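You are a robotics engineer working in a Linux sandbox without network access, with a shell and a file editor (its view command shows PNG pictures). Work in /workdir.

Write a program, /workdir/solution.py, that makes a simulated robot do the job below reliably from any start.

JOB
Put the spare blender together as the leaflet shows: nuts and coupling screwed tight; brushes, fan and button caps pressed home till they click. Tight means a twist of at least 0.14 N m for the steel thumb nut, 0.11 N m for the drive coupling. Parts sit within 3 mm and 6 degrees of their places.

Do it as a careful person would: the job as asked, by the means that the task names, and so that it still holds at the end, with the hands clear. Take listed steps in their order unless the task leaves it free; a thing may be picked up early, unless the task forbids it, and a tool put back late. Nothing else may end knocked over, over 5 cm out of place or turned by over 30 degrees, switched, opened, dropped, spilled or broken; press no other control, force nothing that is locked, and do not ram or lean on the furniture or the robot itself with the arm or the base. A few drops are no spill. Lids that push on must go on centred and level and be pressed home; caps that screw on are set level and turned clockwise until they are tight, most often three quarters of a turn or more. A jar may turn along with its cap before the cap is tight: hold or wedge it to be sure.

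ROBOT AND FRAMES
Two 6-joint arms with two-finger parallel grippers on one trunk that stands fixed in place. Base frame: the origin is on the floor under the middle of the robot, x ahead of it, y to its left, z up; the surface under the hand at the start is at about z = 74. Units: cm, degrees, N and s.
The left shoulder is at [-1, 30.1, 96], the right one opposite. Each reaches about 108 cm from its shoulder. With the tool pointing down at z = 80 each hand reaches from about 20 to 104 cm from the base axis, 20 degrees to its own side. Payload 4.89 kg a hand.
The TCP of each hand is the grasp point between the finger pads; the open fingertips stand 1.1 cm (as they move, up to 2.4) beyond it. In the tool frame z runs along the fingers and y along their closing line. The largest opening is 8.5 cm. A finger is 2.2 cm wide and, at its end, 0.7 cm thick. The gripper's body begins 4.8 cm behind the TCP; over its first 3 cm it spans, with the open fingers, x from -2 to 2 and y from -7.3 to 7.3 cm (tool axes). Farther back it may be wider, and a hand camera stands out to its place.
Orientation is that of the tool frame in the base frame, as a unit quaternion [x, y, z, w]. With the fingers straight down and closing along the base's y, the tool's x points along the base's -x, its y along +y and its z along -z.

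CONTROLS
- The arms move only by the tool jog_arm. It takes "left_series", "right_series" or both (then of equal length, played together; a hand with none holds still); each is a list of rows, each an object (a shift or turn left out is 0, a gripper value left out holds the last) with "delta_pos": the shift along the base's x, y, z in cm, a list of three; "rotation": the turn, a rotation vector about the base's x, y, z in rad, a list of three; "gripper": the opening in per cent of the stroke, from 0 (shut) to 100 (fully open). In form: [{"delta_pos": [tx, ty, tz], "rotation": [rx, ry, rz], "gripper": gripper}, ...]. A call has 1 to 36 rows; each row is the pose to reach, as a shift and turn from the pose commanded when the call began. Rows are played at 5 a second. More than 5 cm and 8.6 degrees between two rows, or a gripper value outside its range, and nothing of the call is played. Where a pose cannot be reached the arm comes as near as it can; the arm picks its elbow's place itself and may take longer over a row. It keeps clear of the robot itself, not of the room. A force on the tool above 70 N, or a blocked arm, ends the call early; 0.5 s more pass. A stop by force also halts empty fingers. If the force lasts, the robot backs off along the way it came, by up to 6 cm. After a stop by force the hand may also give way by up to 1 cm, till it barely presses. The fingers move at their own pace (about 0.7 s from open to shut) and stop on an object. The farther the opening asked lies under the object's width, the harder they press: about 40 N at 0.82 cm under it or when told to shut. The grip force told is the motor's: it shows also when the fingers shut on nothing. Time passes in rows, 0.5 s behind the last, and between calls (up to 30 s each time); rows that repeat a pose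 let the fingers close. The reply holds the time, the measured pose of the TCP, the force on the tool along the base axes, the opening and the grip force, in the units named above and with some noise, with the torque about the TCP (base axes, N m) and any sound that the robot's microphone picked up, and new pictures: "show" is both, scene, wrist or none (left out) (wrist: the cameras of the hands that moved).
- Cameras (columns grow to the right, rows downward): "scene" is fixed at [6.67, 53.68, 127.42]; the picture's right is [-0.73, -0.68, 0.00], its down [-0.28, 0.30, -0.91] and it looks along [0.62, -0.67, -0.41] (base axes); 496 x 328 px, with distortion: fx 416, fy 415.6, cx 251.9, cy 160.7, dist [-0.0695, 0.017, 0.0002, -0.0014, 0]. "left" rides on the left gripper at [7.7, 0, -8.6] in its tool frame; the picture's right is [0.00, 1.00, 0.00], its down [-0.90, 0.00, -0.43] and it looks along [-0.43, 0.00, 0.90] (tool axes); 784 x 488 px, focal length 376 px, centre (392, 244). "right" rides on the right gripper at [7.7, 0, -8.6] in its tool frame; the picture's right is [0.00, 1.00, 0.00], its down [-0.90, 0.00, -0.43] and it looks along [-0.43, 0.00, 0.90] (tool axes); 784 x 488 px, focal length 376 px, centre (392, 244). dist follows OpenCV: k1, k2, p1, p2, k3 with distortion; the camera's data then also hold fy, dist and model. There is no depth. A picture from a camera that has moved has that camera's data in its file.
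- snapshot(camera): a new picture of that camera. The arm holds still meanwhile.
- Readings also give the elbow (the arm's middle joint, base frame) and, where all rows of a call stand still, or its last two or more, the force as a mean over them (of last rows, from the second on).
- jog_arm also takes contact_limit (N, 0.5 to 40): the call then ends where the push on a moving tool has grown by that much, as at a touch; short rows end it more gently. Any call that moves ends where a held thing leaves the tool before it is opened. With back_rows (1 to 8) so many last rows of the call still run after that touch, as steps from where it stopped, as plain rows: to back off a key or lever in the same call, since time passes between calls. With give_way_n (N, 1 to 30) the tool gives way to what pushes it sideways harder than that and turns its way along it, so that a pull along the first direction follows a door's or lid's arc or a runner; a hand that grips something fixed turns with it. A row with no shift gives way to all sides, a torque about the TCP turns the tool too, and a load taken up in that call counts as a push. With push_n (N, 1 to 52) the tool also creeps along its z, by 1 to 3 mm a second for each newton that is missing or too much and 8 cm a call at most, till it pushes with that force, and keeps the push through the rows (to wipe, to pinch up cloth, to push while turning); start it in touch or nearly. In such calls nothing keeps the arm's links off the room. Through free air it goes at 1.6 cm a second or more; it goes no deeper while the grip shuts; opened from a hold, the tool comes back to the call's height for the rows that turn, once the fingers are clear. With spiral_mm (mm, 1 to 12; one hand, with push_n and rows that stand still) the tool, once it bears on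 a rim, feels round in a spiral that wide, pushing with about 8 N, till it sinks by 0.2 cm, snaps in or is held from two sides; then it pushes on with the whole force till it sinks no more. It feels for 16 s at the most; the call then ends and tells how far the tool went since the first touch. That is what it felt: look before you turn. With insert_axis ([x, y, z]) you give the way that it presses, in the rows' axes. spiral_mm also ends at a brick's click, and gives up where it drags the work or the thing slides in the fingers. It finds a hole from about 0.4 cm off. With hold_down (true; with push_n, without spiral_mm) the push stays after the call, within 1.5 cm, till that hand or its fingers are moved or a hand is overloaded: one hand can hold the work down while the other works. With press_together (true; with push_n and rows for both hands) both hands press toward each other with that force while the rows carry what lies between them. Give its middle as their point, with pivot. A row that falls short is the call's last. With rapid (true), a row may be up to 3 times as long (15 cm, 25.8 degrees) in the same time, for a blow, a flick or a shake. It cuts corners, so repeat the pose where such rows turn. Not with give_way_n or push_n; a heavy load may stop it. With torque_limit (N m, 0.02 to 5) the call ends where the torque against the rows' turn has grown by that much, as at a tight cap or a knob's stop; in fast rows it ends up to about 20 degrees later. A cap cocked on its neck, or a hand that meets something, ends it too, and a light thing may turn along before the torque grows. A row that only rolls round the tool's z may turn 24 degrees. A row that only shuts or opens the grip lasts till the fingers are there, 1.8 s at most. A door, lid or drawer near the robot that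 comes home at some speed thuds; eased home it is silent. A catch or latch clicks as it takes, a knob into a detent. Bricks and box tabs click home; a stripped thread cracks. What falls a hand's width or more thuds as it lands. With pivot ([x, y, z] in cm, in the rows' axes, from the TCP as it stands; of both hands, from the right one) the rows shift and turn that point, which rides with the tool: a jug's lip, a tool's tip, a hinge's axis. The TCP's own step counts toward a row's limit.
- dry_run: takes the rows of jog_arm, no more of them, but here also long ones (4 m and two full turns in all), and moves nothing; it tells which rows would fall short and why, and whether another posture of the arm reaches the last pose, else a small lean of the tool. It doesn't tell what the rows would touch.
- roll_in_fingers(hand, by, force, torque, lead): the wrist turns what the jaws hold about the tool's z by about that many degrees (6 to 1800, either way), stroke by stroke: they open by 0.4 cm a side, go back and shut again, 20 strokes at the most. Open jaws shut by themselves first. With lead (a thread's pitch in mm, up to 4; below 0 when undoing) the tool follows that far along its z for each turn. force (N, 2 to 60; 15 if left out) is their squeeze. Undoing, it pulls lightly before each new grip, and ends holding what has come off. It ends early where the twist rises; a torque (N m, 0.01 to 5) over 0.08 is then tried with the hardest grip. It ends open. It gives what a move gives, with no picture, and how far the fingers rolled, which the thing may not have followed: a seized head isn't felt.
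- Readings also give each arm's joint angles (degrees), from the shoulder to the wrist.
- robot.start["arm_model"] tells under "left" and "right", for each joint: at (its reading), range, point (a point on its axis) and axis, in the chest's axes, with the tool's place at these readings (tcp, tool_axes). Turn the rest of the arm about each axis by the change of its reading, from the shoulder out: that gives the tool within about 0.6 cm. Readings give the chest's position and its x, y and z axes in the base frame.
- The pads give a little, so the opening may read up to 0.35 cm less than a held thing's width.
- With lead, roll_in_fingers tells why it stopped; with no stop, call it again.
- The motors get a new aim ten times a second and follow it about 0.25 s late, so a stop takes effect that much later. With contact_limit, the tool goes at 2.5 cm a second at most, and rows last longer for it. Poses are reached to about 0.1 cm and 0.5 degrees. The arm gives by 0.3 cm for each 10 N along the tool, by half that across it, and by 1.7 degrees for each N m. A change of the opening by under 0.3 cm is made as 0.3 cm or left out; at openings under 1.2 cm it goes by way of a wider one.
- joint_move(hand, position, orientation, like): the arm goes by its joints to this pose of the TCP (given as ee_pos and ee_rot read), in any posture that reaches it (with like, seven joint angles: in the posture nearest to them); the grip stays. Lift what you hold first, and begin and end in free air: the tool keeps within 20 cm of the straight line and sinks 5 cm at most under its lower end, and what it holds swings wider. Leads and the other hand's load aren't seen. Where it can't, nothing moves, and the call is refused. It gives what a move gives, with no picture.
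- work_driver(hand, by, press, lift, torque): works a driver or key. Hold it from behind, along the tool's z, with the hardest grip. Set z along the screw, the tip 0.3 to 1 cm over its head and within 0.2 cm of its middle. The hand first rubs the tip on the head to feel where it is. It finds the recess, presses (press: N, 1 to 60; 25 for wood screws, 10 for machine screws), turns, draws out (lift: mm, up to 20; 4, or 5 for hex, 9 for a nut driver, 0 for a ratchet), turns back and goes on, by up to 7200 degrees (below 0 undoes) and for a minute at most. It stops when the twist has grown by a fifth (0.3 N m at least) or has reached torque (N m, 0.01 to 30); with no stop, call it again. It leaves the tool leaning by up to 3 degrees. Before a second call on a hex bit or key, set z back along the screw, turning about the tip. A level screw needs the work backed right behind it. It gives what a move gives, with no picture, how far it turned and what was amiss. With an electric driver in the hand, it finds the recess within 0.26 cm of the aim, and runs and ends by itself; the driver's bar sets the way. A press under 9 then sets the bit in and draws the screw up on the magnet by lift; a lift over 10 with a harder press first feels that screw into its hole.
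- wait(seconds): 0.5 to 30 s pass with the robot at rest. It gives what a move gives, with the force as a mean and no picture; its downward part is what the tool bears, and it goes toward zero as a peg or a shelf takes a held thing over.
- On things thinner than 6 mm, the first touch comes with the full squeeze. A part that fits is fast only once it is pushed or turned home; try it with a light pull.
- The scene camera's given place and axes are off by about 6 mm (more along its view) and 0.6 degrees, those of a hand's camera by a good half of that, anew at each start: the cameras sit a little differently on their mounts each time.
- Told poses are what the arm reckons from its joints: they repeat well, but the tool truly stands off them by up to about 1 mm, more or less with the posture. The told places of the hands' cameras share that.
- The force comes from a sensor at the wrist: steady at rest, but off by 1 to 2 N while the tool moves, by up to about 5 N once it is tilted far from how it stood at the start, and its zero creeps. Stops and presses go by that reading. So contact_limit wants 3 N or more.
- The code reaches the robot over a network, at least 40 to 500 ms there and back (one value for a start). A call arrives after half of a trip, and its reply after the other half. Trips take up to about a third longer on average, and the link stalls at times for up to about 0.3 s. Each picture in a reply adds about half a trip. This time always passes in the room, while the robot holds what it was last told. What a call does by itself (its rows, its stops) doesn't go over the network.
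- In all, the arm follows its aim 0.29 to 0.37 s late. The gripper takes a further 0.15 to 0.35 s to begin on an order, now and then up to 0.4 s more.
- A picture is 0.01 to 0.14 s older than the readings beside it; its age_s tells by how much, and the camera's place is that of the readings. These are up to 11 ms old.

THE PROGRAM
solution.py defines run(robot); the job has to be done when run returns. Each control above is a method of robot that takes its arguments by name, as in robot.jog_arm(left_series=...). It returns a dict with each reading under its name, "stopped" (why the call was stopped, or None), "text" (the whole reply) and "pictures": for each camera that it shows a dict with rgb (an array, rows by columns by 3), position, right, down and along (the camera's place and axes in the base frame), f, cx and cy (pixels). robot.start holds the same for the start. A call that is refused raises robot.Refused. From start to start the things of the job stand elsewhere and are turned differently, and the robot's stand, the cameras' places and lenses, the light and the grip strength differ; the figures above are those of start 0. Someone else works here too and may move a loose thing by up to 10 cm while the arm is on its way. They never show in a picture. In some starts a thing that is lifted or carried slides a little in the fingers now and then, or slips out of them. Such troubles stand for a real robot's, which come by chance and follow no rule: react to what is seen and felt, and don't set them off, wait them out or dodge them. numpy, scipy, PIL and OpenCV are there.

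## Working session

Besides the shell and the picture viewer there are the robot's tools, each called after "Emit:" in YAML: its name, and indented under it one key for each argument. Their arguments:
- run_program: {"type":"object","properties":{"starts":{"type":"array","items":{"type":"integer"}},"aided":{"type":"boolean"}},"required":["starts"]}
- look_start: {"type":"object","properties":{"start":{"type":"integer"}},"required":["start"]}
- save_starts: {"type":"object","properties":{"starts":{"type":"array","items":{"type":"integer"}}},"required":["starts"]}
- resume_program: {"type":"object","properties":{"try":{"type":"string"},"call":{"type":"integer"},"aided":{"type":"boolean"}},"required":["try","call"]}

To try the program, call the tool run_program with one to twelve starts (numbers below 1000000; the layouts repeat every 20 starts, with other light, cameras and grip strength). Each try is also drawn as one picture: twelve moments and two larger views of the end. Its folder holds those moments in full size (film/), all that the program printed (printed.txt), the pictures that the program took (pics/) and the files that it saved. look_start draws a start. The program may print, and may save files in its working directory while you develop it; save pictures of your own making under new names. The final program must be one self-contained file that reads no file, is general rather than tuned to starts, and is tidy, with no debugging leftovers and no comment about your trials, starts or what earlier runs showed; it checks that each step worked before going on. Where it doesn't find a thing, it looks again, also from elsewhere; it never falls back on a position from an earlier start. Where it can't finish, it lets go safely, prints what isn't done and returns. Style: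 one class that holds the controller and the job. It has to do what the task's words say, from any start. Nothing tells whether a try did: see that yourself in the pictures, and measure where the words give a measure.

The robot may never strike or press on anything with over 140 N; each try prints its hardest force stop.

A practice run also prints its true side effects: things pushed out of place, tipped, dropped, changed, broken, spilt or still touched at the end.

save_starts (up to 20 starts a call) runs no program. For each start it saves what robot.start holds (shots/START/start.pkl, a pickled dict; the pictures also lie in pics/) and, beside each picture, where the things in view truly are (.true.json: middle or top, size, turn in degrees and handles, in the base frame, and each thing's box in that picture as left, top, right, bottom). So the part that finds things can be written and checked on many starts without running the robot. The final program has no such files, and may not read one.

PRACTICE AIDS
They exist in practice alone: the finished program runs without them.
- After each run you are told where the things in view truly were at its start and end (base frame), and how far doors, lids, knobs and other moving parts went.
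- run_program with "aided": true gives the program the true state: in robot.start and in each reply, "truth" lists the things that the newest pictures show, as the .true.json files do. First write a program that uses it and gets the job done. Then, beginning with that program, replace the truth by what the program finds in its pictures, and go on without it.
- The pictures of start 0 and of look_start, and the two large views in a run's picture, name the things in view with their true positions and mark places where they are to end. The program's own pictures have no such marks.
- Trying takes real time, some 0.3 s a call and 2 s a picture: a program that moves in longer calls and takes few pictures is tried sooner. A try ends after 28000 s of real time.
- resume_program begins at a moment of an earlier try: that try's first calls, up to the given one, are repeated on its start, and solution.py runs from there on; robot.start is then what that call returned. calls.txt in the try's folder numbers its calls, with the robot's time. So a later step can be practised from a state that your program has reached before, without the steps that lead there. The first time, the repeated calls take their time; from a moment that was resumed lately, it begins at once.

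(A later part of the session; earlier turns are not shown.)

```bash
cd /workdir; sed -n 900,1350p final/solution.py
```

```text
    def follow(self, hand, path, opening=None, **options):
        for first in range(0, len(path), 36):
            start, poses = self.tool(hand), path[first:first + 36]
            reply = self.jog(hand, [pose[:3, 3] - start[:3, 3] for pose in poses],
                             [turn_of(pose[:3, :3] @ start[:3, :3].T) for pose in poses], opening, **options)
            if reply['stopped']:
                raise RuntimeError(f'the {hand} hand was stopped on its way')
        if norm(self.tool(hand)[:3, 3] - path[-1][:3, 3]) > 1:
            raise RuntimeError(f'the {hand} hand fell short')

    def glide(self, hand, goal, opening=None, step=4.0, **options):
        self.follow(hand, route(hand, self.tool(hand), goal, step) + [goal], opening, **options)

    def nudge(self, hand, shift, step=1.0, **options):
        """A straight move from the commanded pose; tells why it was stopped, if it was."""
        count = int(np.clip(np.ceil(norm(shift) / step), 1, 36))
        return self.jog(hand, np.outer(np.arange(1, count + 1) / count, shift), **options)['stopped']

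    def settle(self, hand, goal):
        for gain in (0.7, 0.5, 0.5, 0.5, 0.5, 0.5):
            tool = self.tool(hand)
            shift, turn = goal[:3, 3] - tool[:3, 3], turn_of(goal[:3, :3] @ tool[:3, :3].T)
            if norm(shift[:2]) < 0.035 and abs(shift[2]) < 0.07 and norm(turn) < 0.4:
                break
            self.jog(hand, [gain * shift] * 2, [gain * turn] * 2)

    def grip(self, hand, opening):
        self.jog(hand, np.zeros((3, 3)), opening=opening)

    def elbow_room(self, hand, tool):
        """The room between the arm and the other, parked one; none where the pose is out of reach."""
        arm = posture(hand, tool)
        if not arm:
            return 0.0
        mine, other = hull(arm, tool)[:, None], self.parked[OTHER[hand]]
        return (norm(mine[..., :3] - other[:, :3], axis=2) - mine[..., 3] - other[:, 3]).min() - 6

    def gaps(self, hand, tool, width, skip=None, load=None):
        """The arm's posture and its room: to the wall or the parked arm, to the leaflet, then to the table and all else.

        The hand may stray a little over the border to the next workplace, but not among the things there."""
        arm = posture(hand, tool)
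        if not arm:
            return None, np.zeros(4)
        solids = hand_solids(width)
        outer = carry(tool, corners(solids).reshape(-1, 3))
        if load:
            outer = np.vstack([outer, carry(tool @ load.hold, skin(load.thing.kind))])
        x, y, z, radius = np.vstack([np.c_[outer, np.zeros(len(outer))], arm.balls + (0, 0, 0, 1)]).T
        beside = np.abs(y - self.middle) - 22
        over, among = ((np.maximum(self.border + out - y, z - TABLE - up) - radius).min() for out, up in ((1, 8), (3.5, 9)))
        gaps = [min((y - radius - self.wall).min(), self.elbow_room(hand, tool)),
                (np.max([0.88 * (self.leaflet - x) + 0.47 * (z - TABLE), beside, z - TABLE - 27], axis=0) - radius).min(),
                (z - radius).min() - TABLE, min(max(over, 0.3), among)]
        for thing in self.things:
            if thing is skip or thing.lost or norm(thing.pose[:2, 3] - tool[:2, 3]) > 36:
                continue
            points = carry(thing.pose, skin(thing.kind))
            local = carry(inverse(tool), points)
            near = (np.abs(local - (2.2, 0, -8)) < (10, 10, 13)).all(1)
            gaps.append(distance(solids, local[near]).min(initial=9))
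            if tool[2, 2] > -0.97:
                gaps.append((norm(points[::3, None] - arm.balls[:, :3], axis=2) - arm.balls[:, 3]).min() - 1)
            if load:
                local, shape = carry(inverse(load.hold), local), SHAPES[load.thing.kind]
                middle, _, size = bounds(shape)
                near = norm(local - middle, axis=1) < size + 2
                gaps.append(distance(shape[shape[:, 8] == 0], local[near]).min(initial=9))
        return arm, np.array(gaps)

    def strain(self, hand, tool, width, skip=None):
        """How awkward a pose of the hand is; infinite where it is out of reach or touches anything."""
        if tool[2, 2] > -0.45 or self.elbow_room(hand, raised(tool, 9)) < 0.5:
            return np.inf
        arm, gaps = self.gaps(hand, tool, width, skip)
        reached = arm and 14 < arm.bend < 150 and abs(arm.skew) <= 60 and abs(arm.roll) <= 168
        if not reached or gaps[0] < 0.5 or gaps.min() < 0.08:
            return np.inf
        return (10 * np.exp(-np.r_[gaps[1], gaps[3:]] / 0.4).sum() + 3 * np.exp(-gaps[0] / 3) + 2 * np.exp(-arm.bend / 25)
                + 0.4 * (arm.roll / 180) ** 4 + 4 * (1 + tool[2, 2]) + 3 * (hand == 'left'))

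    def overpass(self, hand, stops, width):
        """A way over the stops that clears all below, with a load kept low; and how many of its poses can't be taken."""
        load = self.load_of(hand)

        def room(pose):
            return self.gaps(hand, pose, width, load and load.thing, load)

        path, heights = stops[:1] + [pose for pair in zip(stops, stops[1:]) for pose in route(hand, *pair, 3.2)], []
        beside = min(1.3, *(room(pose)[1][1] - 0.1 for pose in (path[0], path[-1])))
        for pose in path:
            high = not load and posture(hand, raised(pose, TABLE + 17 - pose[2, 3]))
            least = max(0, TABLE + 14 - pose[2, 3]) if high else 0
            for lift in np.arange(least, least + 25):
                gaps = room(raised(pose, lift))[1]
                if gaps[1] >= beside and gaps[2:].min() >= 1.3:
                    break
            heights.append(pose[2, 3] + lift)
        apart = np.abs(np.subtract.outer(np.arange(len(path)), np.arange(len(path))))
        heights = (np.array(heights) - 2.5 * (apart - 1).clip(0)).max(1)
        over = [raised(pose, height - pose[2, 3]) for pose, height in zip(path, heights)]
        return over, sum(not arm or arm.bend < 5 or gaps[0] < 0.3 for arm, gaps in map(room, over))

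    def travel(self, hand, goal, opening=None):
        """Takes the hand to the goal; nearer to the robot and farther from the wall where the straight way won't do."""
        start, width = self.tool(hand), max(self.width(hand), opening or 0)
        way, faults = self.overpass(hand, [start, goal], width)
        for limit in (80, 72, 64, 56):
            if faults:
                stops = [shifted(pose, (min(0, limit - pose[0, 3]), max(0, self.wall + 22 - pose[1, 3]), 0))
                         for pose in (start, goal)]
                detour = self.overpass(hand, [start, *stops, goal], width)
                way, faults = min((way, faults), detour, key=lambda pair: pair[1])
        self.follow(hand, between(start, way[0], 3.0) + way + between(way[-1], goal, 2.5) + [goal], opening)

    def berth(self, hand):
        return pointing((42, 45 if hand == 'left' else self.wall + 25, 108))

    def park(self, hand):
        if norm(self.tool(hand)[:3, 3] - self.berth(hand)[:3, 3]) > 2:
            self.travel(hand, self.berth(hand))

    # ---- planning ----

    @staticmethod
    def edge_grasps(pose, leans):
        """Ways to take the board by its side edges when it lies back up: the pads level and no lower than the table."""
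        face = pose @ frame(bounds(SHAPES['board'])[0], (0, 90, 0))
        slant = np.clip(np.arctan2(face[2, 1], face[2, 2]), -0.28, 0.28)
        face, width, found = face @ frame(turn=(-np.degrees(slant), 0, 0)), 6 * np.cos(slant) + 0.2 * np.sin(abs(slant)), []
        for lean, half, along in product(leans, (0, 180), (1.0, 1.8)):
            tool = face @ spin(half) @ pinch((np.sign(lean) * along, 0, -0.6 - 3 * np.sin(abs(slant))), 0, lean, width)
            pads = carry(tool, [(1.1 * i, (width / 2 + 0.7) * j, reach_of_tips(width)) for i in PAIR for j in PAIR])
            back = max(0, TABLE - 0.03 - pads[:, 2].min()) / max(face[2, 2], 0.1)
            if back < 0.65:
                found.append((shifted(tool, back * face[:3, 2]), width))
        return found

    def grasps(self, kind, pose, leans):
        """Ways to take a resting thing: the tool's pose and the width between the pads."""
        spec, (middle, across, _) = KINDS[kind], bounds(SHAPES[kind])
        height, inverted, found = 2 * middle[2], pose[2, 2] < -0.9, []
        flipped = pose @ frame((0, 0, height), (180, 0, 0))
        if kind == 'housing' and abs(pose[2, 2]) < 0.6:
            for end, (x, y, way), half, lean in product((pose, flipped), spec.holds, (0, 180), leans):
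                if lean > 0 and not x * y:
                    found.append((end @ pinch((x, y, spec.low), way + half, lean, spec.width), spec.width))
        elif kind in BULKY or abs(pose[2, 2]) > 0.9:
            for (x, y, way), lean, offset in product(spec.holds, leans, spec.offsets):
                for yaw in range(0, 360, 12) if way is None else (way, way + 180):
                    aside = frame((np.sign(lean) * (1.7 - across) if inverted else offset, 0, 0))
                    found.append(((flipped if inverted else pose) @ frame((x, y, spec.low), (0, 0, yaw)) @ aside
                                  @ pinch((0, 0, 0), 0, lean, spec.width), spec.width))
        elif kind == 'board' and pose[2, 0] > 0:
            found = self.edge_grasps(pose, leans)
        elif kind == 'board':
            for lean, half in product(leans, (0, 180)):
                block = pose @ frame((-0.35, 1.58, 2.6 if lean else 2.15), (0, -90, 0))
                found.append((block @ spin(half) @ pinch((0, 0, 0), 0, lean, 1.6), 1.6))
        else:
            heading = np.degrees(np.arctan2(pose[1, 2], pose[0, 2]))
            for lean, half in product(leans, (0, 180)):
                neck = max(1.7, height - 0.43) if abs(lean) > 40 else max(height - 0.7, height / 2)
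                point = carry(pose, (0, 0, neck)) - (0, 0, across - 0.13)
                found.append((pinch(point, heading + half, lean, spec.width), spec.width))
                if abs(lean) < 40:
                    point = carry(pose, middle) - (0, 0, across - 0.15)
                    found.append((pinch(point, heading + half + 90, lean, height), height))
        return found

    @staticmethod
    def makeshift_grasps(kind, pose):
        """Ways to get some hold of a thing that is hemmed in: aslant, off its middle or by its upper part."""
        points, size = carry(pose, skin(kind)), bounds(SHAPES[kind])[1]
        middle, low = carry(pose, bounds(SHAPES[kind])[0]), points[:, 2].min()
        yaws = np.degrees(np.arctan2(pose[1, 2], pose[0, 2])) + np.arange(0, 360, 90 if kind == 'board' else 15)
        found = []
        for yaw, aside, height in product(yaws, np.linspace(-1.2, 1.2, 7), (low + 0.15, middle[2] - 0.25)):
            spot = pointing((*middle[:2], height), yaw)
            across = carry(inverse(spot), points)[:, 1]
            width, centre = np.ptp(across), (across.min() + across.max()) / 2
            for lean in LEANS if width < 7.5 else ():
                tool = pinch(carry(spot, (aside * size, centre, 0)), yaw, lean, width)
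                x, y, z = carry(inverse(tool), points).T
                between_pads = (np.abs(x) < 0.95) & (z < reach_of_tips(width) - 0.15)
                if all((j * y[between_pads] > width / 2 - 0.08).any() for j in PAIR):
                    found.append((tool, width))
        return found

    def best_goal(self, hand, thing, hold, width, goals, cache=None):
        """Among poses for a held thing the one that suits the hand best, with its strain."""
        cache, best = {} if cache is None else cache, (np.inf, None)
        for goal in goals:
            tool = goal @ inverse(hold)
            key = hand, (np.round(tool, 1) + 0.0).tobytes()
            if key not in cache:
                cache[key] = self.strain(hand, tool, max(width + 0.7, 1.4), thing)
            if cache[key] < best[0]:
                best = cache[key], goal
        return best

    def plan(self, thing, pose, goals, leans, hands):
        """The best way to take a thing from a pose to one of the goals, if any; without leans, by a makeshift grasp."""
        grasps = self.grasps(thing.kind, pose, leans) if leans else self.makeshift_grasps(thing.kind, pose)
        slack, picks = 1.4 if leans else 0.6, []
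        for hand, (tool, width) in product(hands, grasps):
            hold = inverse(tool) @ pose
            if (goals[0] @ inverse(hold))[2, 2] < -0.45:
                lever = norm(carry(hold, bounds(SHAPES[thing.kind])[0])[:2])
                barred = sum(3 * (tool[:3, 1] @ old[:3, 1]) ** 4 + 8 * np.exp(-norm(turn_of(inverse(old) @ tool)) / 25)
                             for old in thing.barred)
                if barred < 13:
                    picks.append((self.strain(hand, tool, width + slack, thing) + 0.3 * lever + barred, hand, hold, width))
        best, cache = None, {}
        for strain, hand, hold, width in sorted(picks, key=lambda pick: pick[0]):
            if strain >= (best.strain if best else np.inf):
                break
            more, goal = self.best_goal(hand, thing, hold, width, goals, cache)
            if strain + more < (best.strain if best else np.inf):
                best = Record(strain=strain + more, hand=hand, thing=thing, hold=hold, width=width, opening=width + slack,
                              makeshift=not leans, goals=goals, goal=goal)
        return best

    def open_spots(self, thing):
        """Places on the table within easy reach that have room for a thing, the best first."""
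        across = min(bounds(SHAPES[thing.kind])[1], 7)
        spots = np.array(list(product(np.arange(max(self.front + across + 8, 38), self.leaflet - across - 3),
                                      np.arange(self.wall + 20, self.border - across - 3))))
        room = self.room_at(spots, thing) - across
        remote = (3 * norm(spots - HANDOVER[:2, 3], axis=1) if thing.kind == 'board'
                  else norm(spots - thing.pose[:2, 3], axis=1) + np.abs(spots[:, 1] - self.middle))
        merit = np.minimum(room, 6) - 0.05 * remote
        for _ in range(5):
            best = merit.argmax()
            if room[best] > 1.5:
                yield spots[best]
            merit[norm(spots - spots[best], axis=1) < 8] = -np.inf

    def resting_places(self, thing, tilt):
        """Sets of poses in which a thing can be set down with this tilt, the best first."""
        flat = thing.kind == 'board' or thing.kind == 'housing' and tilt
        yaws = [spin(yaw) for yaw in range(0, 360, 360 if flat else 12)]
        if thing.kind in STANDS and not tilt:
            stand = self.find(STANDS[thing.kind])
            for y in (-2.4, 2.4) if thing.kind == 'brush' else (0,):
                hole = stand.pose @ frame((0, y, SHAPES[stand.kind][0, 6] - 0.7))
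                if self.room_at(hole[None, :2, 3], thing, stand) > 1:
                    yield [hole @ yaw for yaw in yaws]
        elif tilt in KINDS[thing.kind].tilts:
            for spot, heading in product(self.open_spots(thing), range(0, 360, 45 if tilt % 180 else 360)):
                place = frame((*spot, TABLE + 1.4 * (tilt == 270)), (0, 0, heading)) @ stance(thing.kind, tilt)
                places = [place @ yaw for yaw in yaws if thing.kind not in BULKY or self.fits_in(thing, place @ yaw)]
                if places:
                    yield places

    def fits_in(self, thing, pose):
        """Tells whether a thing in this pose stays on the table and off all others."""
        x, y, _ = carry(pose, skin(thing.kind)).T
        return self.on_table(Record(x=x + 1, y=y + 1)).all() and self.room_at(np.c_[x, y], thing).min() > 1

    def room_at(self, spots, *without):
        points = np.vstack([carry(thing.pose, skin(thing.kind))[:, :2] for thing in self.things
                            if not thing.lost and not any(thing is other for other in without)])
        return cKDTree(points).query(spots)[0]

    def rescue(self, thing):
        """A move that takes a hemmed-in thing out into the open, just as it lies."""
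        foot = (*carry(thing.pose, bounds(SHAPES[thing.kind])[0])[:2], carry(thing.pose, skin(thing.kind))[:, 2].min())
        places = [frame((*spot, TABLE + 0.2), (0, 0, heading)) @ shifted(thing.pose, -np.array(foot))
                  for spot, heading in product(list(self.open_spots(thing))[:2], range(0, 360, 45))]
        return self.plan(thing, thing.pose, places, None, HANDS) if places and thing.kind not in BULKY else None

    def board_move(self, board, goals):
        """The next move of the board. Where it lies flat, the left hand is to hand it over: that move has no goals."""
        if abs(board.pose[2, 2]) > 0.9:
            return (self.plan(board, board.pose, goals, (0,), ['right'])
                    or self.plan(board, board.pose, goals, LEANS, ['right']))
        plan = self.plan(board, board.pose, [board.pose], (0,), ['left'])
        if plan:
            plan.goals = None
        for places in () if plan else self.resting_places(board, 270 if board.pose[2, 0] > 0 else 90):
            if not plan and self.plan(board, places[0], places, (0,), ['left']):
                plan = self.plan(board, board.pose, places, LEANS, HANDS)
        return plan

    def next_move(self, thing, goals):
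        """The move that takes a thing to one of the goals, or else to a place from which it can go on."""
        if thing.kind == 'board':
            return self.board_move(thing, goals)
        best = self.plan(thing, thing.pose, goals, (0,), ['right'])
        if best and best.strain < 6:
            return best
        stands = list(self.resting_places(thing, 0))
        for places in stands:
            for hand in HANDS:
                first = self.plan(thing, thing.pose, places, LEANS, [hand])
                then = first and self.plan(thing, first.goal, goals, (0,), ['right'])
                if then:
                    first.strain += then.strain + 4
                    if not best or first.strain < best.strain:
                        best = first
                    break
            if best and best.strain < 14:
                break
        if best:
            return best
        useful = stands[:2]
        for tilt in (90, 180, 270):
            onward = useful[:8]
            for places in self.resting_places(thing, tilt):
                if any(self.plan(thing, places[0], target, LEANS, ['right']) for target in onward):
                    useful.append(places)
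                    first = self.plan(thing, thing.pose, places, LEANS, HANDS)
                    if first:
                        first.strain += tilt / 2
                        return first
        return None

    # ---- the survey ----

    def scan(self, hand, stops):
        views = []
        for x, y, lean in stops:
            pose = pointing((x, y, 101), 0, lean)
            arm = posture(hand, pose)
            if arm and 12 < arm.bend < 145:
                self.glide(hand, pose, 8.5)
                views.append(self.look(hand))
        return views

    def scan_table(self):
        """Views of the whole table by the left hand, then by the right one; each time from other places."""
        shift = (0, -6, 4)[self.scans % 3]
        self.scans += 1
        rows, (left, centre, right) = np.array([33, 44, 57, 71, 82]) + shift, np.array([12, -12, -35]) + abs(shift)
        self.glide('right', pointing((50, -35, 104)))
        views = self.scan('left', [(x, left, 0) for x in rows] + [(80 + shift, left, -20)])
        self.glide('left', self.berth('left'))
        return views + self.scan('right', [(x, right, 0) for x in rows] + [(80 + shift, y, -20) for y in (right, centre)]
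                                 + [(x, centre, 0) for x in rows[::-1]])

    def align(self, views, doubt):
        """Measures on the plate how the views' camera sits on its mount: roughly from each view's own fit, then finely."""
        body, points, marks = [(SHAPES['plate'], np.eye(4))], skin('plate')[::25], []
        for view in views:
            guess = self.sweep(view, body, self.plate.pose, 2.5)
            seen = self.fit([view], body, guess, (1, 1, 1, 1, 1, 3), spans=(8, 6, 4, 3, 2))
            if seen.match > 0.45:
                marks.append((view, self.project(view, carry(seen.pose, points))))

        def assume(values):
            self.mount_error[views[0].hand] = frame(values[6:9], values[9:])
            return self.plate.pose @ frame(values[:3], values[3:6])

        def misfit(values):
            placed = carry(assume(values), points)
            errors = [0.3 * (self.project(view, placed) - pixels).ravel() for view, pixels in marks]
            return np.hstack([values / np.r_[doubt, MOUNT_DOUBT], *errors])

        guess = assume(least_squares(misfit, np.zeros(12), loss='soft_l1').x)
        return self.fit(views, body, guess, doubt, spans=(8, 6, 4, 3, 2, 1.5), calibrate=True)

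    def calibrate(self):
        """Measures the plate and the right hand's camera from several sides; tells whether the views agree."""
        views = []
        for yaw, lean in ((-80, 0), (0, -20), (0, 15), (80, 0), (80, -20)):
            pose = pointing(self.plate.pose[:3, 3] + (0, 0, 1.5), yaw, lean) @ frame((0, 0, -19))
            if np.isfinite(self.strain('right', pose, 8.5)):
                self.glide('right', pose)
                views.append(self.look('right'))
        if not views:
            return False
        for _ in range(2):
            found = self.align(views, (1, 1, 0.5, 0.05, 0.05, 5))
            self.plate.pose = levelled(found.pose, TABLE)
        return found.match > 0.55

    def survey(self):
        for _ in range(3):
            views = self.scan_table()
            self.gauge_wood(views)
            if self.find_plate(views, self.chart(views, *AREA)) and self.calibrate():
                break
        else:
            raise RuntimeError('the base plate and the deck are not to be made out')
        self.plate.seat = True
        for _ in range(2):
            self.align([view for view in views if view.hand == 'left'], [0.01] * 6)
        self.find_parts(views, self.chart(views, *AREA))
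        for thing in [thing for thing in self.things if thing.lost]:
            self.search(thing)

    def look_around(self, point):
        """Views from above of the table around a point."""
        hand = 'right' if posture('right', pointing((point[0] + 9, point[1] + 6, 100))) or point[1] < -5 else 'left'
        self.park(OTHER[hand])
        views = []
        for x, y in ((-4, -7), (-4, 7), (6, 7), (6, -7)):
            place = np.array([point[0] + x, max(point[1] + y, self.wall + 22), 97])
            poses = [pointing(place - (back, 0, 0), 0, -2 * back) for back in (0, 6, 12)]
            pose = next((pose for pose in poses if np.isfinite(self.strain(hand, pose, 8.5))), None)
            if pose is not None:
                self.travel(hand, pose, 8.5)
                views.append(self.look(hand))
        self.park('left')
        return views

    def search_on(self, views, thing, host, wide):
        """Likely poses of a lost thing on the host, or on the table if there is no host."""
        kind, screens = thing.kind, self.bodies()
        floor, middle = host.pose[2, 3] + SHAPES[host.kind][0, 6] if host else TABLE, (host or thing).pose[:2, 3]
        chart = self.chart(views, *(AREA if wide and not host else (middle - 17, middle + 17)), floor)
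        anywhere = not host and (kind == 'board' or kind in BULKY or wide and not thing.sure)
        allowed = self.on_table(chart) if anywhere else self.may_lie(chart, host)
        if kind not in BULKY:
            allowed &= self.beside_others(chart, kind, host)
        for taken_for, place in self.decoys:
            allowed &= (np.hypot(chart.x - place[0], chart.y - place[1]) > 1.5) | (taken_for != kind)
        found = []
        for seen in self.seek(views, chart, kind, KINDS[kind].tilts, 1, allowed)[:3]:
            best = self.best_views(views, kind, seen.pose, screens, 3)
            seen = self.examine_askew(best, kind, seen, screens) if kind in BULKY else seen
            found.append(self.recognise(best, kind, seen, screens))
        return [seen for seen in found if kind in BULKY or self.apart(kind, seen.pose)]

    def search(self, thing):
        """Finds a thing that was moved or has fallen: first near its last place, then on the whole table."""
        deck, small, found = self.find('deck'), bounds(SHAPES[thing.kind])[2] < 3, []
        hosts = [host for host in [deck, self.find('block')] + [self.plate] * (not deck.seat) if small and not host.lost]
        if thing.kind in BULKY:
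            hosts = [self.find('housing') if thing is deck and self.find('housing').seat else self.plate]
        for wide, enough in ((False, 0.58), (True, 0.45)):
            if wide:
                self.travel('right', pointing((50, -35, 104)))
            views = self.scan_table() if wide else self.look_around(thing.pose[:2, 3])
            for host in [None] + hosts if views else ():
                if wide or not host or norm(host.pose[:2, 3] - thing.pose[:2, 3]) < 18:
                    found += self.search_on(views, thing, host, wide)
            best = max(found, key=lambda seen: seen.score, default=None)
            if best and best.score > enough:
                thing.pose, thing.lost, thing.sure, thing.fallen = best.pose, False, False, True
                if thing.kind == 'board':
                    self.find_holder(views, thing)
                return
        self.decoys = []

    def search_assembly(self):
        """Finds the plate with all that is on it after it was moved."""
        group = self.assembly()
        top = next(thing for kind in ('deck', 'housing', 'plate') for thing in group if thing.kind == kind)
        views, middle = self.look_around(top.pose[:2, 3]), top.pose[:2, 3]
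```

```bash
cd /workdir; sed -n 1350,1790p final/solution.py
```

```text
        views, middle = self.look_around(top.pose[:2, 3]), top.pose[:2, 3]
        for thing in group:
            thing.lost = True
        found = self.seek(views, self.chart(views, middle - 22, middle + 22, top.pose[2, 3]), top.kind, [0], 1, True)
        if not found or found[0].score < 0.3:
            raise RuntimeError('the plate is not to be seen')
        change = found[0].pose @ spin(180 * (found[0].pose[:3, 0] @ top.pose[:3, 0] < 0)) @ inverse(top.pose)
        for thing in group:
            thing.pose, thing.lost = levelled(change @ thing.pose, thing.pose[2, 3]), False

    # ---- handling ----

    def side_view(self, hand, tool, width, point):
        """A second, higher pose of the tool from which the hand's camera sees a point from another side."""
        roll, load = posture(hand, tool).roll if posture(hand, tool) else 0, self.load_of(hand)
        covered = load and load.thing.kind == 'deck'
        poses = [frame(point, (0, 0, yaw)) @ shifted(tool, -point) for yaw in (70, -70, 45, -45) if not covered]
        poses += [shifted(tool, spin(bearing)[:3, :3] @ np.cross(tool[:3, 1], (0, 0, -10 if covered else -6)))
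                  for bearing in (135, 225, 90, 270)]
        for pose, lift in ((pose, lift) for lift in (3, 6) for pose in poses):
            arm, gaps = self.gaps(hand, raised(pose, lift), width, load and load.thing, load)
            if arm and 12 < arm.bend < 148 and abs(arm.roll) < 168 and abs(arm.roll - roll) < 100 and gaps.min() > 1.3:
                return raised(pose, lift)
        return raised(tool, 5)

    def sight(self, plan):
        """Measures a thing from two places over it; tells whether the plan still holds."""
        hand, thing, opening = plan.hand, plan.thing, plan.opening
        above, views, guesses = short_of(plan, 5), [], [(thing.pose, 1.0)]
        for pose in (self.side_view(hand, above, opening, thing.pose[:3, 3]), above):
            try:
                self.travel(hand, pose, opening)
            except RuntimeError:
                thing.barred.append(above)
                raise
            views.insert(0, self.look(hand))
            seen = max((self.examine(views, thing.kind, *guess, self.bodies(thing), 0.15) for guess in guesses),
                       key=lambda seen: seen.match)
            guesses.append((seen.pose, 0))
            if thing.fallen and len(views) > 1:
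                seen = self.recognise(views, thing.kind, seen, self.bodies(thing), 1.1)
            doubtful, absent = seen.match < 0.4 or seen.match * seen.paint < 0.055, seen.count > 20 and seen.match < 0.2
            if doubtful if len(views) > 1 else absent:
                thing.lost = True
                if not thing.sure:
                    self.decoys.append((thing.kind, thing.pose[:2, 3]))
                raise RuntimeError(f'the {thing.kind} is not where it was')
        gap = carry(seen.pose, skin(thing.kind))[:, 2].min() - TABLE
        if gap < (0 if thing.kind in STANDS and seen.pose[2, 2] > 0.9 else 0.3):
            seen.pose[2, 3] -= gap
        shift, turn = seen.pose[:3, 3] - thing.pose[:3, 3], turn_of(inverse(thing.pose) @ seen.pose)
        if thing.kind == 'board' and abs(seen.pose[2, 2]) < 0.9:
            level = shifted(turned(thing.pose, (0, 0, thing.pose[2, :3] @ turn)), shift * (1, 1, 0))
            plan.hold = plan.hold @ inverse(level) @ seen.pose
        thing.pose, thing.sure, thing.fallen = seen.pose, True, thing.fallen and seen.pose[2, 2] < 0.9
        return norm(shift) < 0.6 and norm(turn) < 5

    def take(self, plan):
        hand, thing = plan.hand, plan.thing
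        tool, before = short_of(plan, 0), short_of(plan, 3)
        way = (tool - before)[:3, 3]
        self.glide(hand, before, step=2.5)
        self.settle(hand, before)
        if self.nudge(hand, way, 0.5, contact_limit=8):
            self.nudge(hand, -4 / 3 * way)
            thing.lost = True
            thing.barred.append(tool)
            raise RuntimeError(f'the fingers met something over the {thing.kind}')
        self.settle(hand, tool)
        spec, unloaded, width = KINDS[thing.kind], self.state[hand + '_wrist_force'][2], plan.width
        if plan.makeshift and thing.kind != 'board':
            width = min(width, spec.width, np.ptp(SHAPES[thing.kind][:, 5:7]))
        self.grip(hand, max(width - spec.squeeze, 0))
        hold = inverse(self.tool(hand)) @ thing.pose
        hold[1, 3] = plan.hold[1, 3]
        broad, giver, thing.barred = thing.kind in BULKY or thing.kind == 'board' and width > 1, self.load, []
        self.load = Record(hand=hand, thing=thing, hold=hold, width=np.clip(self.width(hand), width, plan.width),
                           source=giver.source if giver else thing.pose, unloaded=unloaded, broad=broad, tries=0)
        if giver:
            self.relieve(giver)
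        self.check_grip()
        view = self.look(hand)
        doubt = (0.06, 0.1, 0.02, 1, 0.3, 2) if broad else (0.06, 0.05, 0.01, 0.1, 0.1, 0.1)
        self.load.hold = self.measure_hold(view, doubt)[0]
        self.load.looks = self.measure_slide(view)[0]
        self.lift(2.5)

    def relieve(self, giver):
        """Takes the giving hand away, if the other one has got the thing."""
        if not self.gripping():
            self.load = giver
            raise RuntimeError(f'the {giver.thing.kind} was not handed over')
        self.grip(giver.hand, giver.width + 1.4)
        self.nudge(giver.hand, -8 * self.tool(giver.hand)[:3, 2], 2)
        self.park(giver.hand)

    def hand_over(self, board, goals):
        """Holds the board upright with the left hand, from which the right one takes it by its faces."""
        for _ in range(4):
            hold = self.load.hold
            self.park('right')
            self.travel('left', HANDOVER @ spin(180 * (hold[2, 0] < 0)) @ inverse(hold))
            self.check_grip()
            board.pose, board.fallen = self.tool('left') @ hold, True
            plan = self.plan(board, board.pose, goals, (0,), ['right'])
            if plan and self.sight(plan):
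                self.take(plan)
                return plan
            self.load.hold = inverse(self.tool('left')) @ board.pose
        raise RuntimeError('the board was not handed over')

    def lift(self, height):
        """Draws the held thing up; lets it go where it was if more than its own weight comes along."""
        load, start = self.load, self.tool(self.load.hand)
        self.nudge(load.hand, (0, 0, height), 0.5)
        self.check_grip()
        weight = min(load.unloaded, 0) - self.state[load.hand + '_wrist_force'][2]
        if weight > (9 if load.thing.kind in BULKY else 3.8):
            self.sink(start @ load.hold, 0)
            self.release()
            raise RuntimeError(f'the {load.thing.kind} is stuck')

    def gripping(self):
        hand, width = self.load.hand, self.load.width
        fits = max(width - 0.7, 0.4 * width) < self.width(hand) < min(width + 0.45, 1.6 * width)
        return fits and self.state[hand + '_grip_force'] > 4

    def check_grip(self):
        if not self.gripping():
            raise RuntimeError(f'the {self.load.thing.kind} is not in the fingers')

    def measure_hold(self, view, doubt, starts=((0, 0, 0),)):
        """How the thing sits in the fingers, and its match: the best of fits that begin so far aside, down and turned."""
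        tool, solids = self.tool(self.load.hand), SHAPES[self.load.thing.kind]
        view, screens = Record(**{**vars(view), 'held': []}), self.bodies(self.load.thing)
        grip = tool @ frame((0, 0, 1.8))
        body = [(solids, inverse(grip) @ tool @ self.load.hold)]
        axes = np.c_[np.cross(tool[:3, 1], (0, 0, 1)), tool[:3, 1], (0, 0, 1)]
        guesses = [shifted(grip, axes @ (aside, 0, -down)) @ frame(turn=(0, turn, 0)) for aside, down, turn in starts]
        ranges = [(5, 4, 3, 2, 1.5)] + [(16, 12, 9, 6, 4, 3, 2, 1.5)] * (self.load.thing.kind in BULKY)
        fits = [self.fit([view], body, guess, doubt, screens, spans, axes) for guess, spans in product(guesses, ranges)]
        found = max(fits, key=lambda seen: seen.match + 0.2 * min(seen.pose[2, 3] - grip[2, 3], 0))
        return inverse(tool) @ found.pose @ body[0][1], found.match

    def measure_slide(self, view):
        if self.load.broad:
            return self.measure_hold(view, (0.3, 0.1, 0.5, 1.5, 4, 3), list(product([0], (0, 0.4), (0, -6, 6))))
        return self.measure_hold(view, (0.005, 0.01, 0.5, 0.1, 0.1, 0.1), [(0, down, 0) for down in (0, 0.25, 0.5, 0.75)])

    def check_hold(self, view):
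        """Allows for how the thing has slid in the fingers since it was gripped; tells whether it still sits well.

        The camera sees a held board only edge on, so there it is left to the touch."""
        self.check_grip()
        if self.load.thing.kind == 'board':
            return True
        load, (looks, match), astray = self.load, self.measure_slide(view), False
        if not load.broad:
            starts = list(product((-1, -0.5, 0.5, 1), (-0.4, 0.1, 0.7), [0]))
            aside, better = self.measure_hold(view, (0.3, 0.01, 0.3, 0.1, 0.1, 0.1), starts)
            if better > match + 0.24:
                looks, astray = aside, True
        slide = looks @ inverse(load.looks)
        if load.broad or astray or not -0.35 < slide[2, 3] < 0.2:
            load.hold, load.looks = slide @ load.hold, looks
        return load.broad or not astray and norm(slide[:3, 3]) < 0.4

    def assembly(self):
        return [thing for thing in self.things if thing.seat]

    def locate(self, views, host):
        """Finds the host in the views, with all that is put together on the plate if it belongs there."""
        group = self.assembly() if host.seat else [host]
        screens = [(SHAPES[thing.kind], thing.pose) for thing in self.things
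                   if not thing.lost and not any(thing is other for other in group + [self.load and self.load.thing])]
        bodies = [(SHAPES[thing.kind], inverse(host.pose) @ thing.pose) for thing in group]
        placed = [(SHAPES[thing.kind], thing.pose) for thing in group]
        fullest = max(views, key=lambda view: len(self.contour(view, placed, screens)[0]))
        guess = self.sweep(fullest, bodies, host.pose, 0.6, screens=screens)
        found = self.fit(views, bodies, guess, (0.5, 0.5, 0.15, 0.1, 0.1, 3), screens)
        if found.match < 0.35:
            host.lost = True
            raise RuntimeError(f'the {host.kind} is not where it was')
        for thing, (_, offset) in zip(group, bodies):
            thing.pose = levelled(found.pose @ offset, thing.pose[2, 3])
        screens += [(SHAPES[thing.kind], thing.pose) for thing in group if thing is not host]
        found = self.fit(views, [(SHAPES[host.kind], np.eye(4))], host.pose, (0.15, 0.15, 0.05, 0.3, 0.3, 3), screens,
                         (7, 5, 4, 3, 2, 1.5))
        host.pose = levelled(found.pose, host.pose[2, 3])

    def aim(self, plan, host, entry, guide=None):
        """Carries the thing over its place and measures where that is."""
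        hand, offset = plan.hand, inverse(host.pose) @ plan.goal
        above, views = raised(plan.goal @ inverse(self.load.hold), entry + (7 if plan.thing.kind == 'fan' else 3)), []
        twice = guide or host.kind == 'holder' or plan.thing.kind in ('deck', 'coupling')
        for pose in ([self.side_view(hand, above, self.load.width, plan.goal[:3, 3])] if twice else []) + [above]:
            self.travel(hand, pose)
            self.check_grip()
            views.insert(0, self.look(hand))
        if not self.check_hold(views[0]) and host.seat:
            raise RuntimeError(f'the {plan.thing.kind} has slid in the fingers')
        self.locate(views, host)
        goal = host.pose @ offset
        if guide:
            body, tip = [(SHAPES[guide], np.eye(4))], raised(goal, entry)
            found = self.fit(views, body, self.sweep(views[0], body, tip, 0.3), (0.3, 0.3, 0.1, 0.1, 0.1, 0.1))
            if found.match > 0.35:
                goal[:2, 3] = found.pose[:2, 3]
        return goal

    def release(self):
        load = self.load
        load.thing.pose = self.tool(load.hand) @ load.hold
        self.load = None
        self.grip(load.hand, max(load.width + 0.7, 1.4))
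        self.nudge(load.hand, (0, 0, 3))

    def height(self, goal):
        """How far the held thing is above the goal."""
        self.check_grip()
        return (self.tool(self.load.hand) @ self.load.hold)[2, 3] - goal[2, 3]

    def sink(self, goal, beyond):
        """Goes down to a little beyond the goal, again after each touch that gives."""
        before, left = np.inf, self.height(goal)
        while before - left > 0.1 and left > 0.1:
            stopped = self.nudge(self.load.hand, (0, 0, -left - beyond), max(0.2, left / 24), contact_limit=8)
            before, left = left, self.height(goal)
            if not stopped:
                break

    def lower(self, goal, entry, beyond):
        above = raised(goal @ inverse(self.load.hold), entry + 0.5)
        self.glide(self.load.hand, above, step=1.5)
        self.settle(self.load.hand, above)
        self.sink(goal, beyond)

    def spiral(self):
        self.jog(self.load.hand, np.zeros((3, 3)), push_n=8, spiral_mm=4, insert_axis=[0, 0, -1])

    def feel(self, step, goal):
        """Works a part that has stayed on a rim further in, by a push or else in a spiral, for as long as that helps."""
        before = np.inf
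        while step.caught < self.height(goal) < before - 0.15:
            before = self.height(goal)
            self.jog('right', np.zeros((3, 3)), push_n=16 if step.kind == 'seal' else 8)
            if self.height(goal) > max(step.caught, before - 0.15):
                self.spiral()

    def press(self, forces):
        """Pushes harder and harder, till something clicks."""
        for force in forces:
            self.jog('right', np.zeros((4, 3)), push_n=force)
            if self.clicked:
                break
        self.nudge('right', (0, 0, 0.033 * force))

    def tamp(self, step):
        """Presses a part home with the fingertips on its top, where it can't slide in them."""
        self.grip('right', 1.2 if step.guide else 0)
        self.nudge('right', (0, 0, -2.6), 0.25, contact_limit=5)
        self.press((16, 26, 36, 46, 52) if step.click else (16, 32, 46))
        self.nudge('right', (0, 0, 3))

    def screw(self, step):
        """Rolls a part down its thread till the twist comes at once; undoes it if that comes too soon or never."""
        hand, rolled = self.load.hand, 0
        self.jog(hand, np.zeros((4, 3)), push_n=8)
        for _ in range(5):
            reply = self.call('roll_in_fingers', hand=hand, by=1440, force=15, torque=1.35 * step.twist, lead=1.0)
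            rolled, tight = rolled + reply['fingers rolled'], 'torque' in (reply['stopped'] or '')
            if reply['stopped'] and (not tight or reply['fingers rolled'] < 45):
                break
        if tight and rolled > 720:
            return True
        self.call('roll_in_fingers', hand=hand, by=-min(rolled + 360, 1800), force=30, lead=-1.0)
        self.grip(hand, self.load.width - KINDS[step.kind].squeeze)
        return False

    def find(self, kind):
        return next(thing for thing in self.things if thing.kind == kind)

    def stand_up(self, plan):
        """Puts a brush or the board into its stand."""
        thing = plan.thing
        for tries_left in (2, 1, 0):
            goal = plan.goal = self.aim(plan, self.find(STANDS[thing.kind]), 0.7)
            self.lower(goal, 0.7, 0)
            if self.height(goal) > 0.4:
                self.spiral()
            if self.height(goal) < 0.4 or not tries_left:
                break
            self.lift(1)
        self.release()
        thing.pose = raised(goal, -0.85) if thing.kind == 'brush' else raised(goal, -0.6) @ stance('board', 0)

    def set_down(self, plan):
        if plan.thing.kind in STANDS and plan.goal[2, 2] > 0.9:
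            return self.stand_up(plan)
        self.travel(plan.hand, raised(plan.goal @ inverse(self.load.hold), 1.2))
        rest = raised(plan.goal, min(0, TABLE - carry(plan.goal, skin(plan.thing.kind))[:, 2].min()))
        self.sink(rest, 0.3)
        self.release()
        plan.thing.pose, plan.thing.lost = rest, False

    def fetch(self, step):
        """Takes a part for the step in the right hand, by way of a resting place if need be."""
        for _ in range(8):
            if any(thing.lost for thing in self.assembly()):
                self.search_assembly()
            needed = step.kind, STANDS.get(step.kind)
            for thing in [thing for thing in self.things if thing.lost and thing.kind in needed]:
                self.search(thing)
                if thing.lost:
                    raise RuntimeError(f'the {thing.kind} is not to be seen')
            seat = raised(self.find(step.host).pose @ step.seat, step.short)
            goals = [seat @ spin(yaw) for yaw in range(0, 360, KINDS[step.kind].period or 12)]
            things = [thing for thing in self.things if thing.kind == step.kind and not thing.seat]
            things = [thing for thing in things if thing.fallen] or things
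            plans = list(filter(None, (self.next_move(thing, goals) for thing in things)))
            plan = min(plans, key=lambda plan: plan.strain) if plans else self.rescue(things[0])
            if not plan:
                things[0].lost, things[0].barred = True, []
                raise RuntimeError(f'no hand can get at the {step.kind}')
            self.park(OTHER[plan.hand])
            if self.sight(plan):
                self.take(plan)
                if plan.goals is goals:
                    return plan
                if not plan.goals:
                    return self.hand_over(plan.thing, goals)
                self.set_down(plan)
        raise RuntimeError(f'the {step.kind} does not stay where it is put')

    def confirm(self, thing, seat, fast):
        """Looks from two sides whether a part that was let go sits in its place."""
        above = raised(self.tool('right'), 2)
        self.glide('right', above)
        views = [self.look('right')]
        self.travel('right', self.side_view('right', above, self.width('right'), seat[:3, 3]))
        views.append(self.look('right'))
        body = [(SHAPES[thing.kind], frame(turn=turn_of(stance(thing.kind, 0))))]
        doubt = 0.15, 0.15, 0.4, 1, 1, 2 if KINDS[thing.kind].period else 0.01
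        fits = [self.fit(views, body, raised(seat, lift), doubt, self.bodies(thing), (6, 4, 3, 2, 1.5))
                for lift in (0, 0.4, 0.8)]
        seen = max(fits, key=lambda seen: seen.match)
        if not fast and seen.match < 0.35:
            thing.pose, thing.lost = seat, True
            raise RuntimeError(f'the {thing.kind} is not in its place')
        if not fast and seen.pose[2, 3] - seat[2, 3] > 0.45:
            thing.pose = seen.pose
            raise RuntimeError(f'the {thing.kind} sits too high')
        thing.pose = seat

    def enter(self, step, goal):
        """Takes the held part down onto or into its guide; tells whether it got there."""
        self.lower(goal, step.entry, 0 if step.short else 0.3)
        self.feel(step, goal)
        if not step.short and not step.twist:
            self.press((8, 16) if step.tight or self.height(goal) > 0.15 else (8,))
        missed_thread = step.kind == 'nut' and self.height(goal) < 0.2
        return self.clicked or self.height(goal) < step.caught and not missed_thread

    def insert(self, step, plan):
        thing, self.clicked = plan.thing, False
        for _ in range(2):
            goal = plan.goal = self.aim(plan, self.find(step.host), step.entry, step.guide)
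            if self.enter(step, goal) and (not step.twist or self.screw(step)):
                break
            self.lift(step.entry + 1 - self.height(goal))
        else:
            raise RuntimeError(f'the {step.kind} does not go in')
        self.release()
        if step.tight and not self.clicked:
            self.tamp(step)
        self.confirm(thing, raised(goal, -step.short), self.clicked or step.twist)
        if step.click and not self.clicked:
            raise RuntimeError(f'the {step.kind} has not clicked')
        thing.seat = True

    def recover(self):
        """Empties the hand after a mishap; at another place each time that this has failed."""
        load = self.load
        if load:
            load.thing.fallen = True
            self.park(OTHER[load.hand])
        if load and self.gripping():
            goals = (self.best_goal(load.hand, load.thing, load.hold, load.width, places)[1]
                     for tilt in (0, 270, 90, 180) for places in self.resting_places(load.thing, tilt))
            goal = next(islice((goal for goal in goals if goal is not None), load.tries, None), load.source)
            load.tries += 1
            self.set_down(Record(hand=load.hand, thing=load.thing, goal=goal))
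        elif load:
            thing, place, self.load = load.thing, self.tool(load.hand) @ load.hold, None
            thing.lost = norm((place - load.source)[:2, 3]) > 3
            thing.pose = place if thing.lost else load.source
            self.grip(load.hand, load.width + 0.7)
            self.nudge(load.hand, (0, 0, 4))

    def complete(self, step):
        for _ in range(16):
            try:
                self.recover()
                return self.insert(step, self.fetch(step))
            except MISHAPS as trouble:
                print(f'Mishap with the {step.kind}: {trouble}.')
        raise RuntimeError(f'the {step.kind} could not be put in')

    def withdraw(self):
        """Sets down what is still held and takes the hands away from the work."""
        for action in (self.recover, self.let_go, lambda: self.park('right'), lambda: self.park('left')):
            try:
                action()
            except MISHAPS as trouble:
                print(f'While withdrawing: {trouble}.')

    def let_go(self):
        if self.load:
            self.nudge(self.load.hand, (0, 0, -18), contact_limit=8)
            self.release()

    def run(self):
        done = 0
        try:
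            self.survey()
            for step in STEPS:
                self.complete(step)
                done += 1
            print('The blender is put together.')
        except MISHAPS as trouble:
            print(f'Not finished: {trouble}. Still to be put in: {", ".join(step.kind for step in STEPS[done:])}.')
        if self.wall is not None:
            self.withdraw()


def run(robot):
    Job(robot).run()
```

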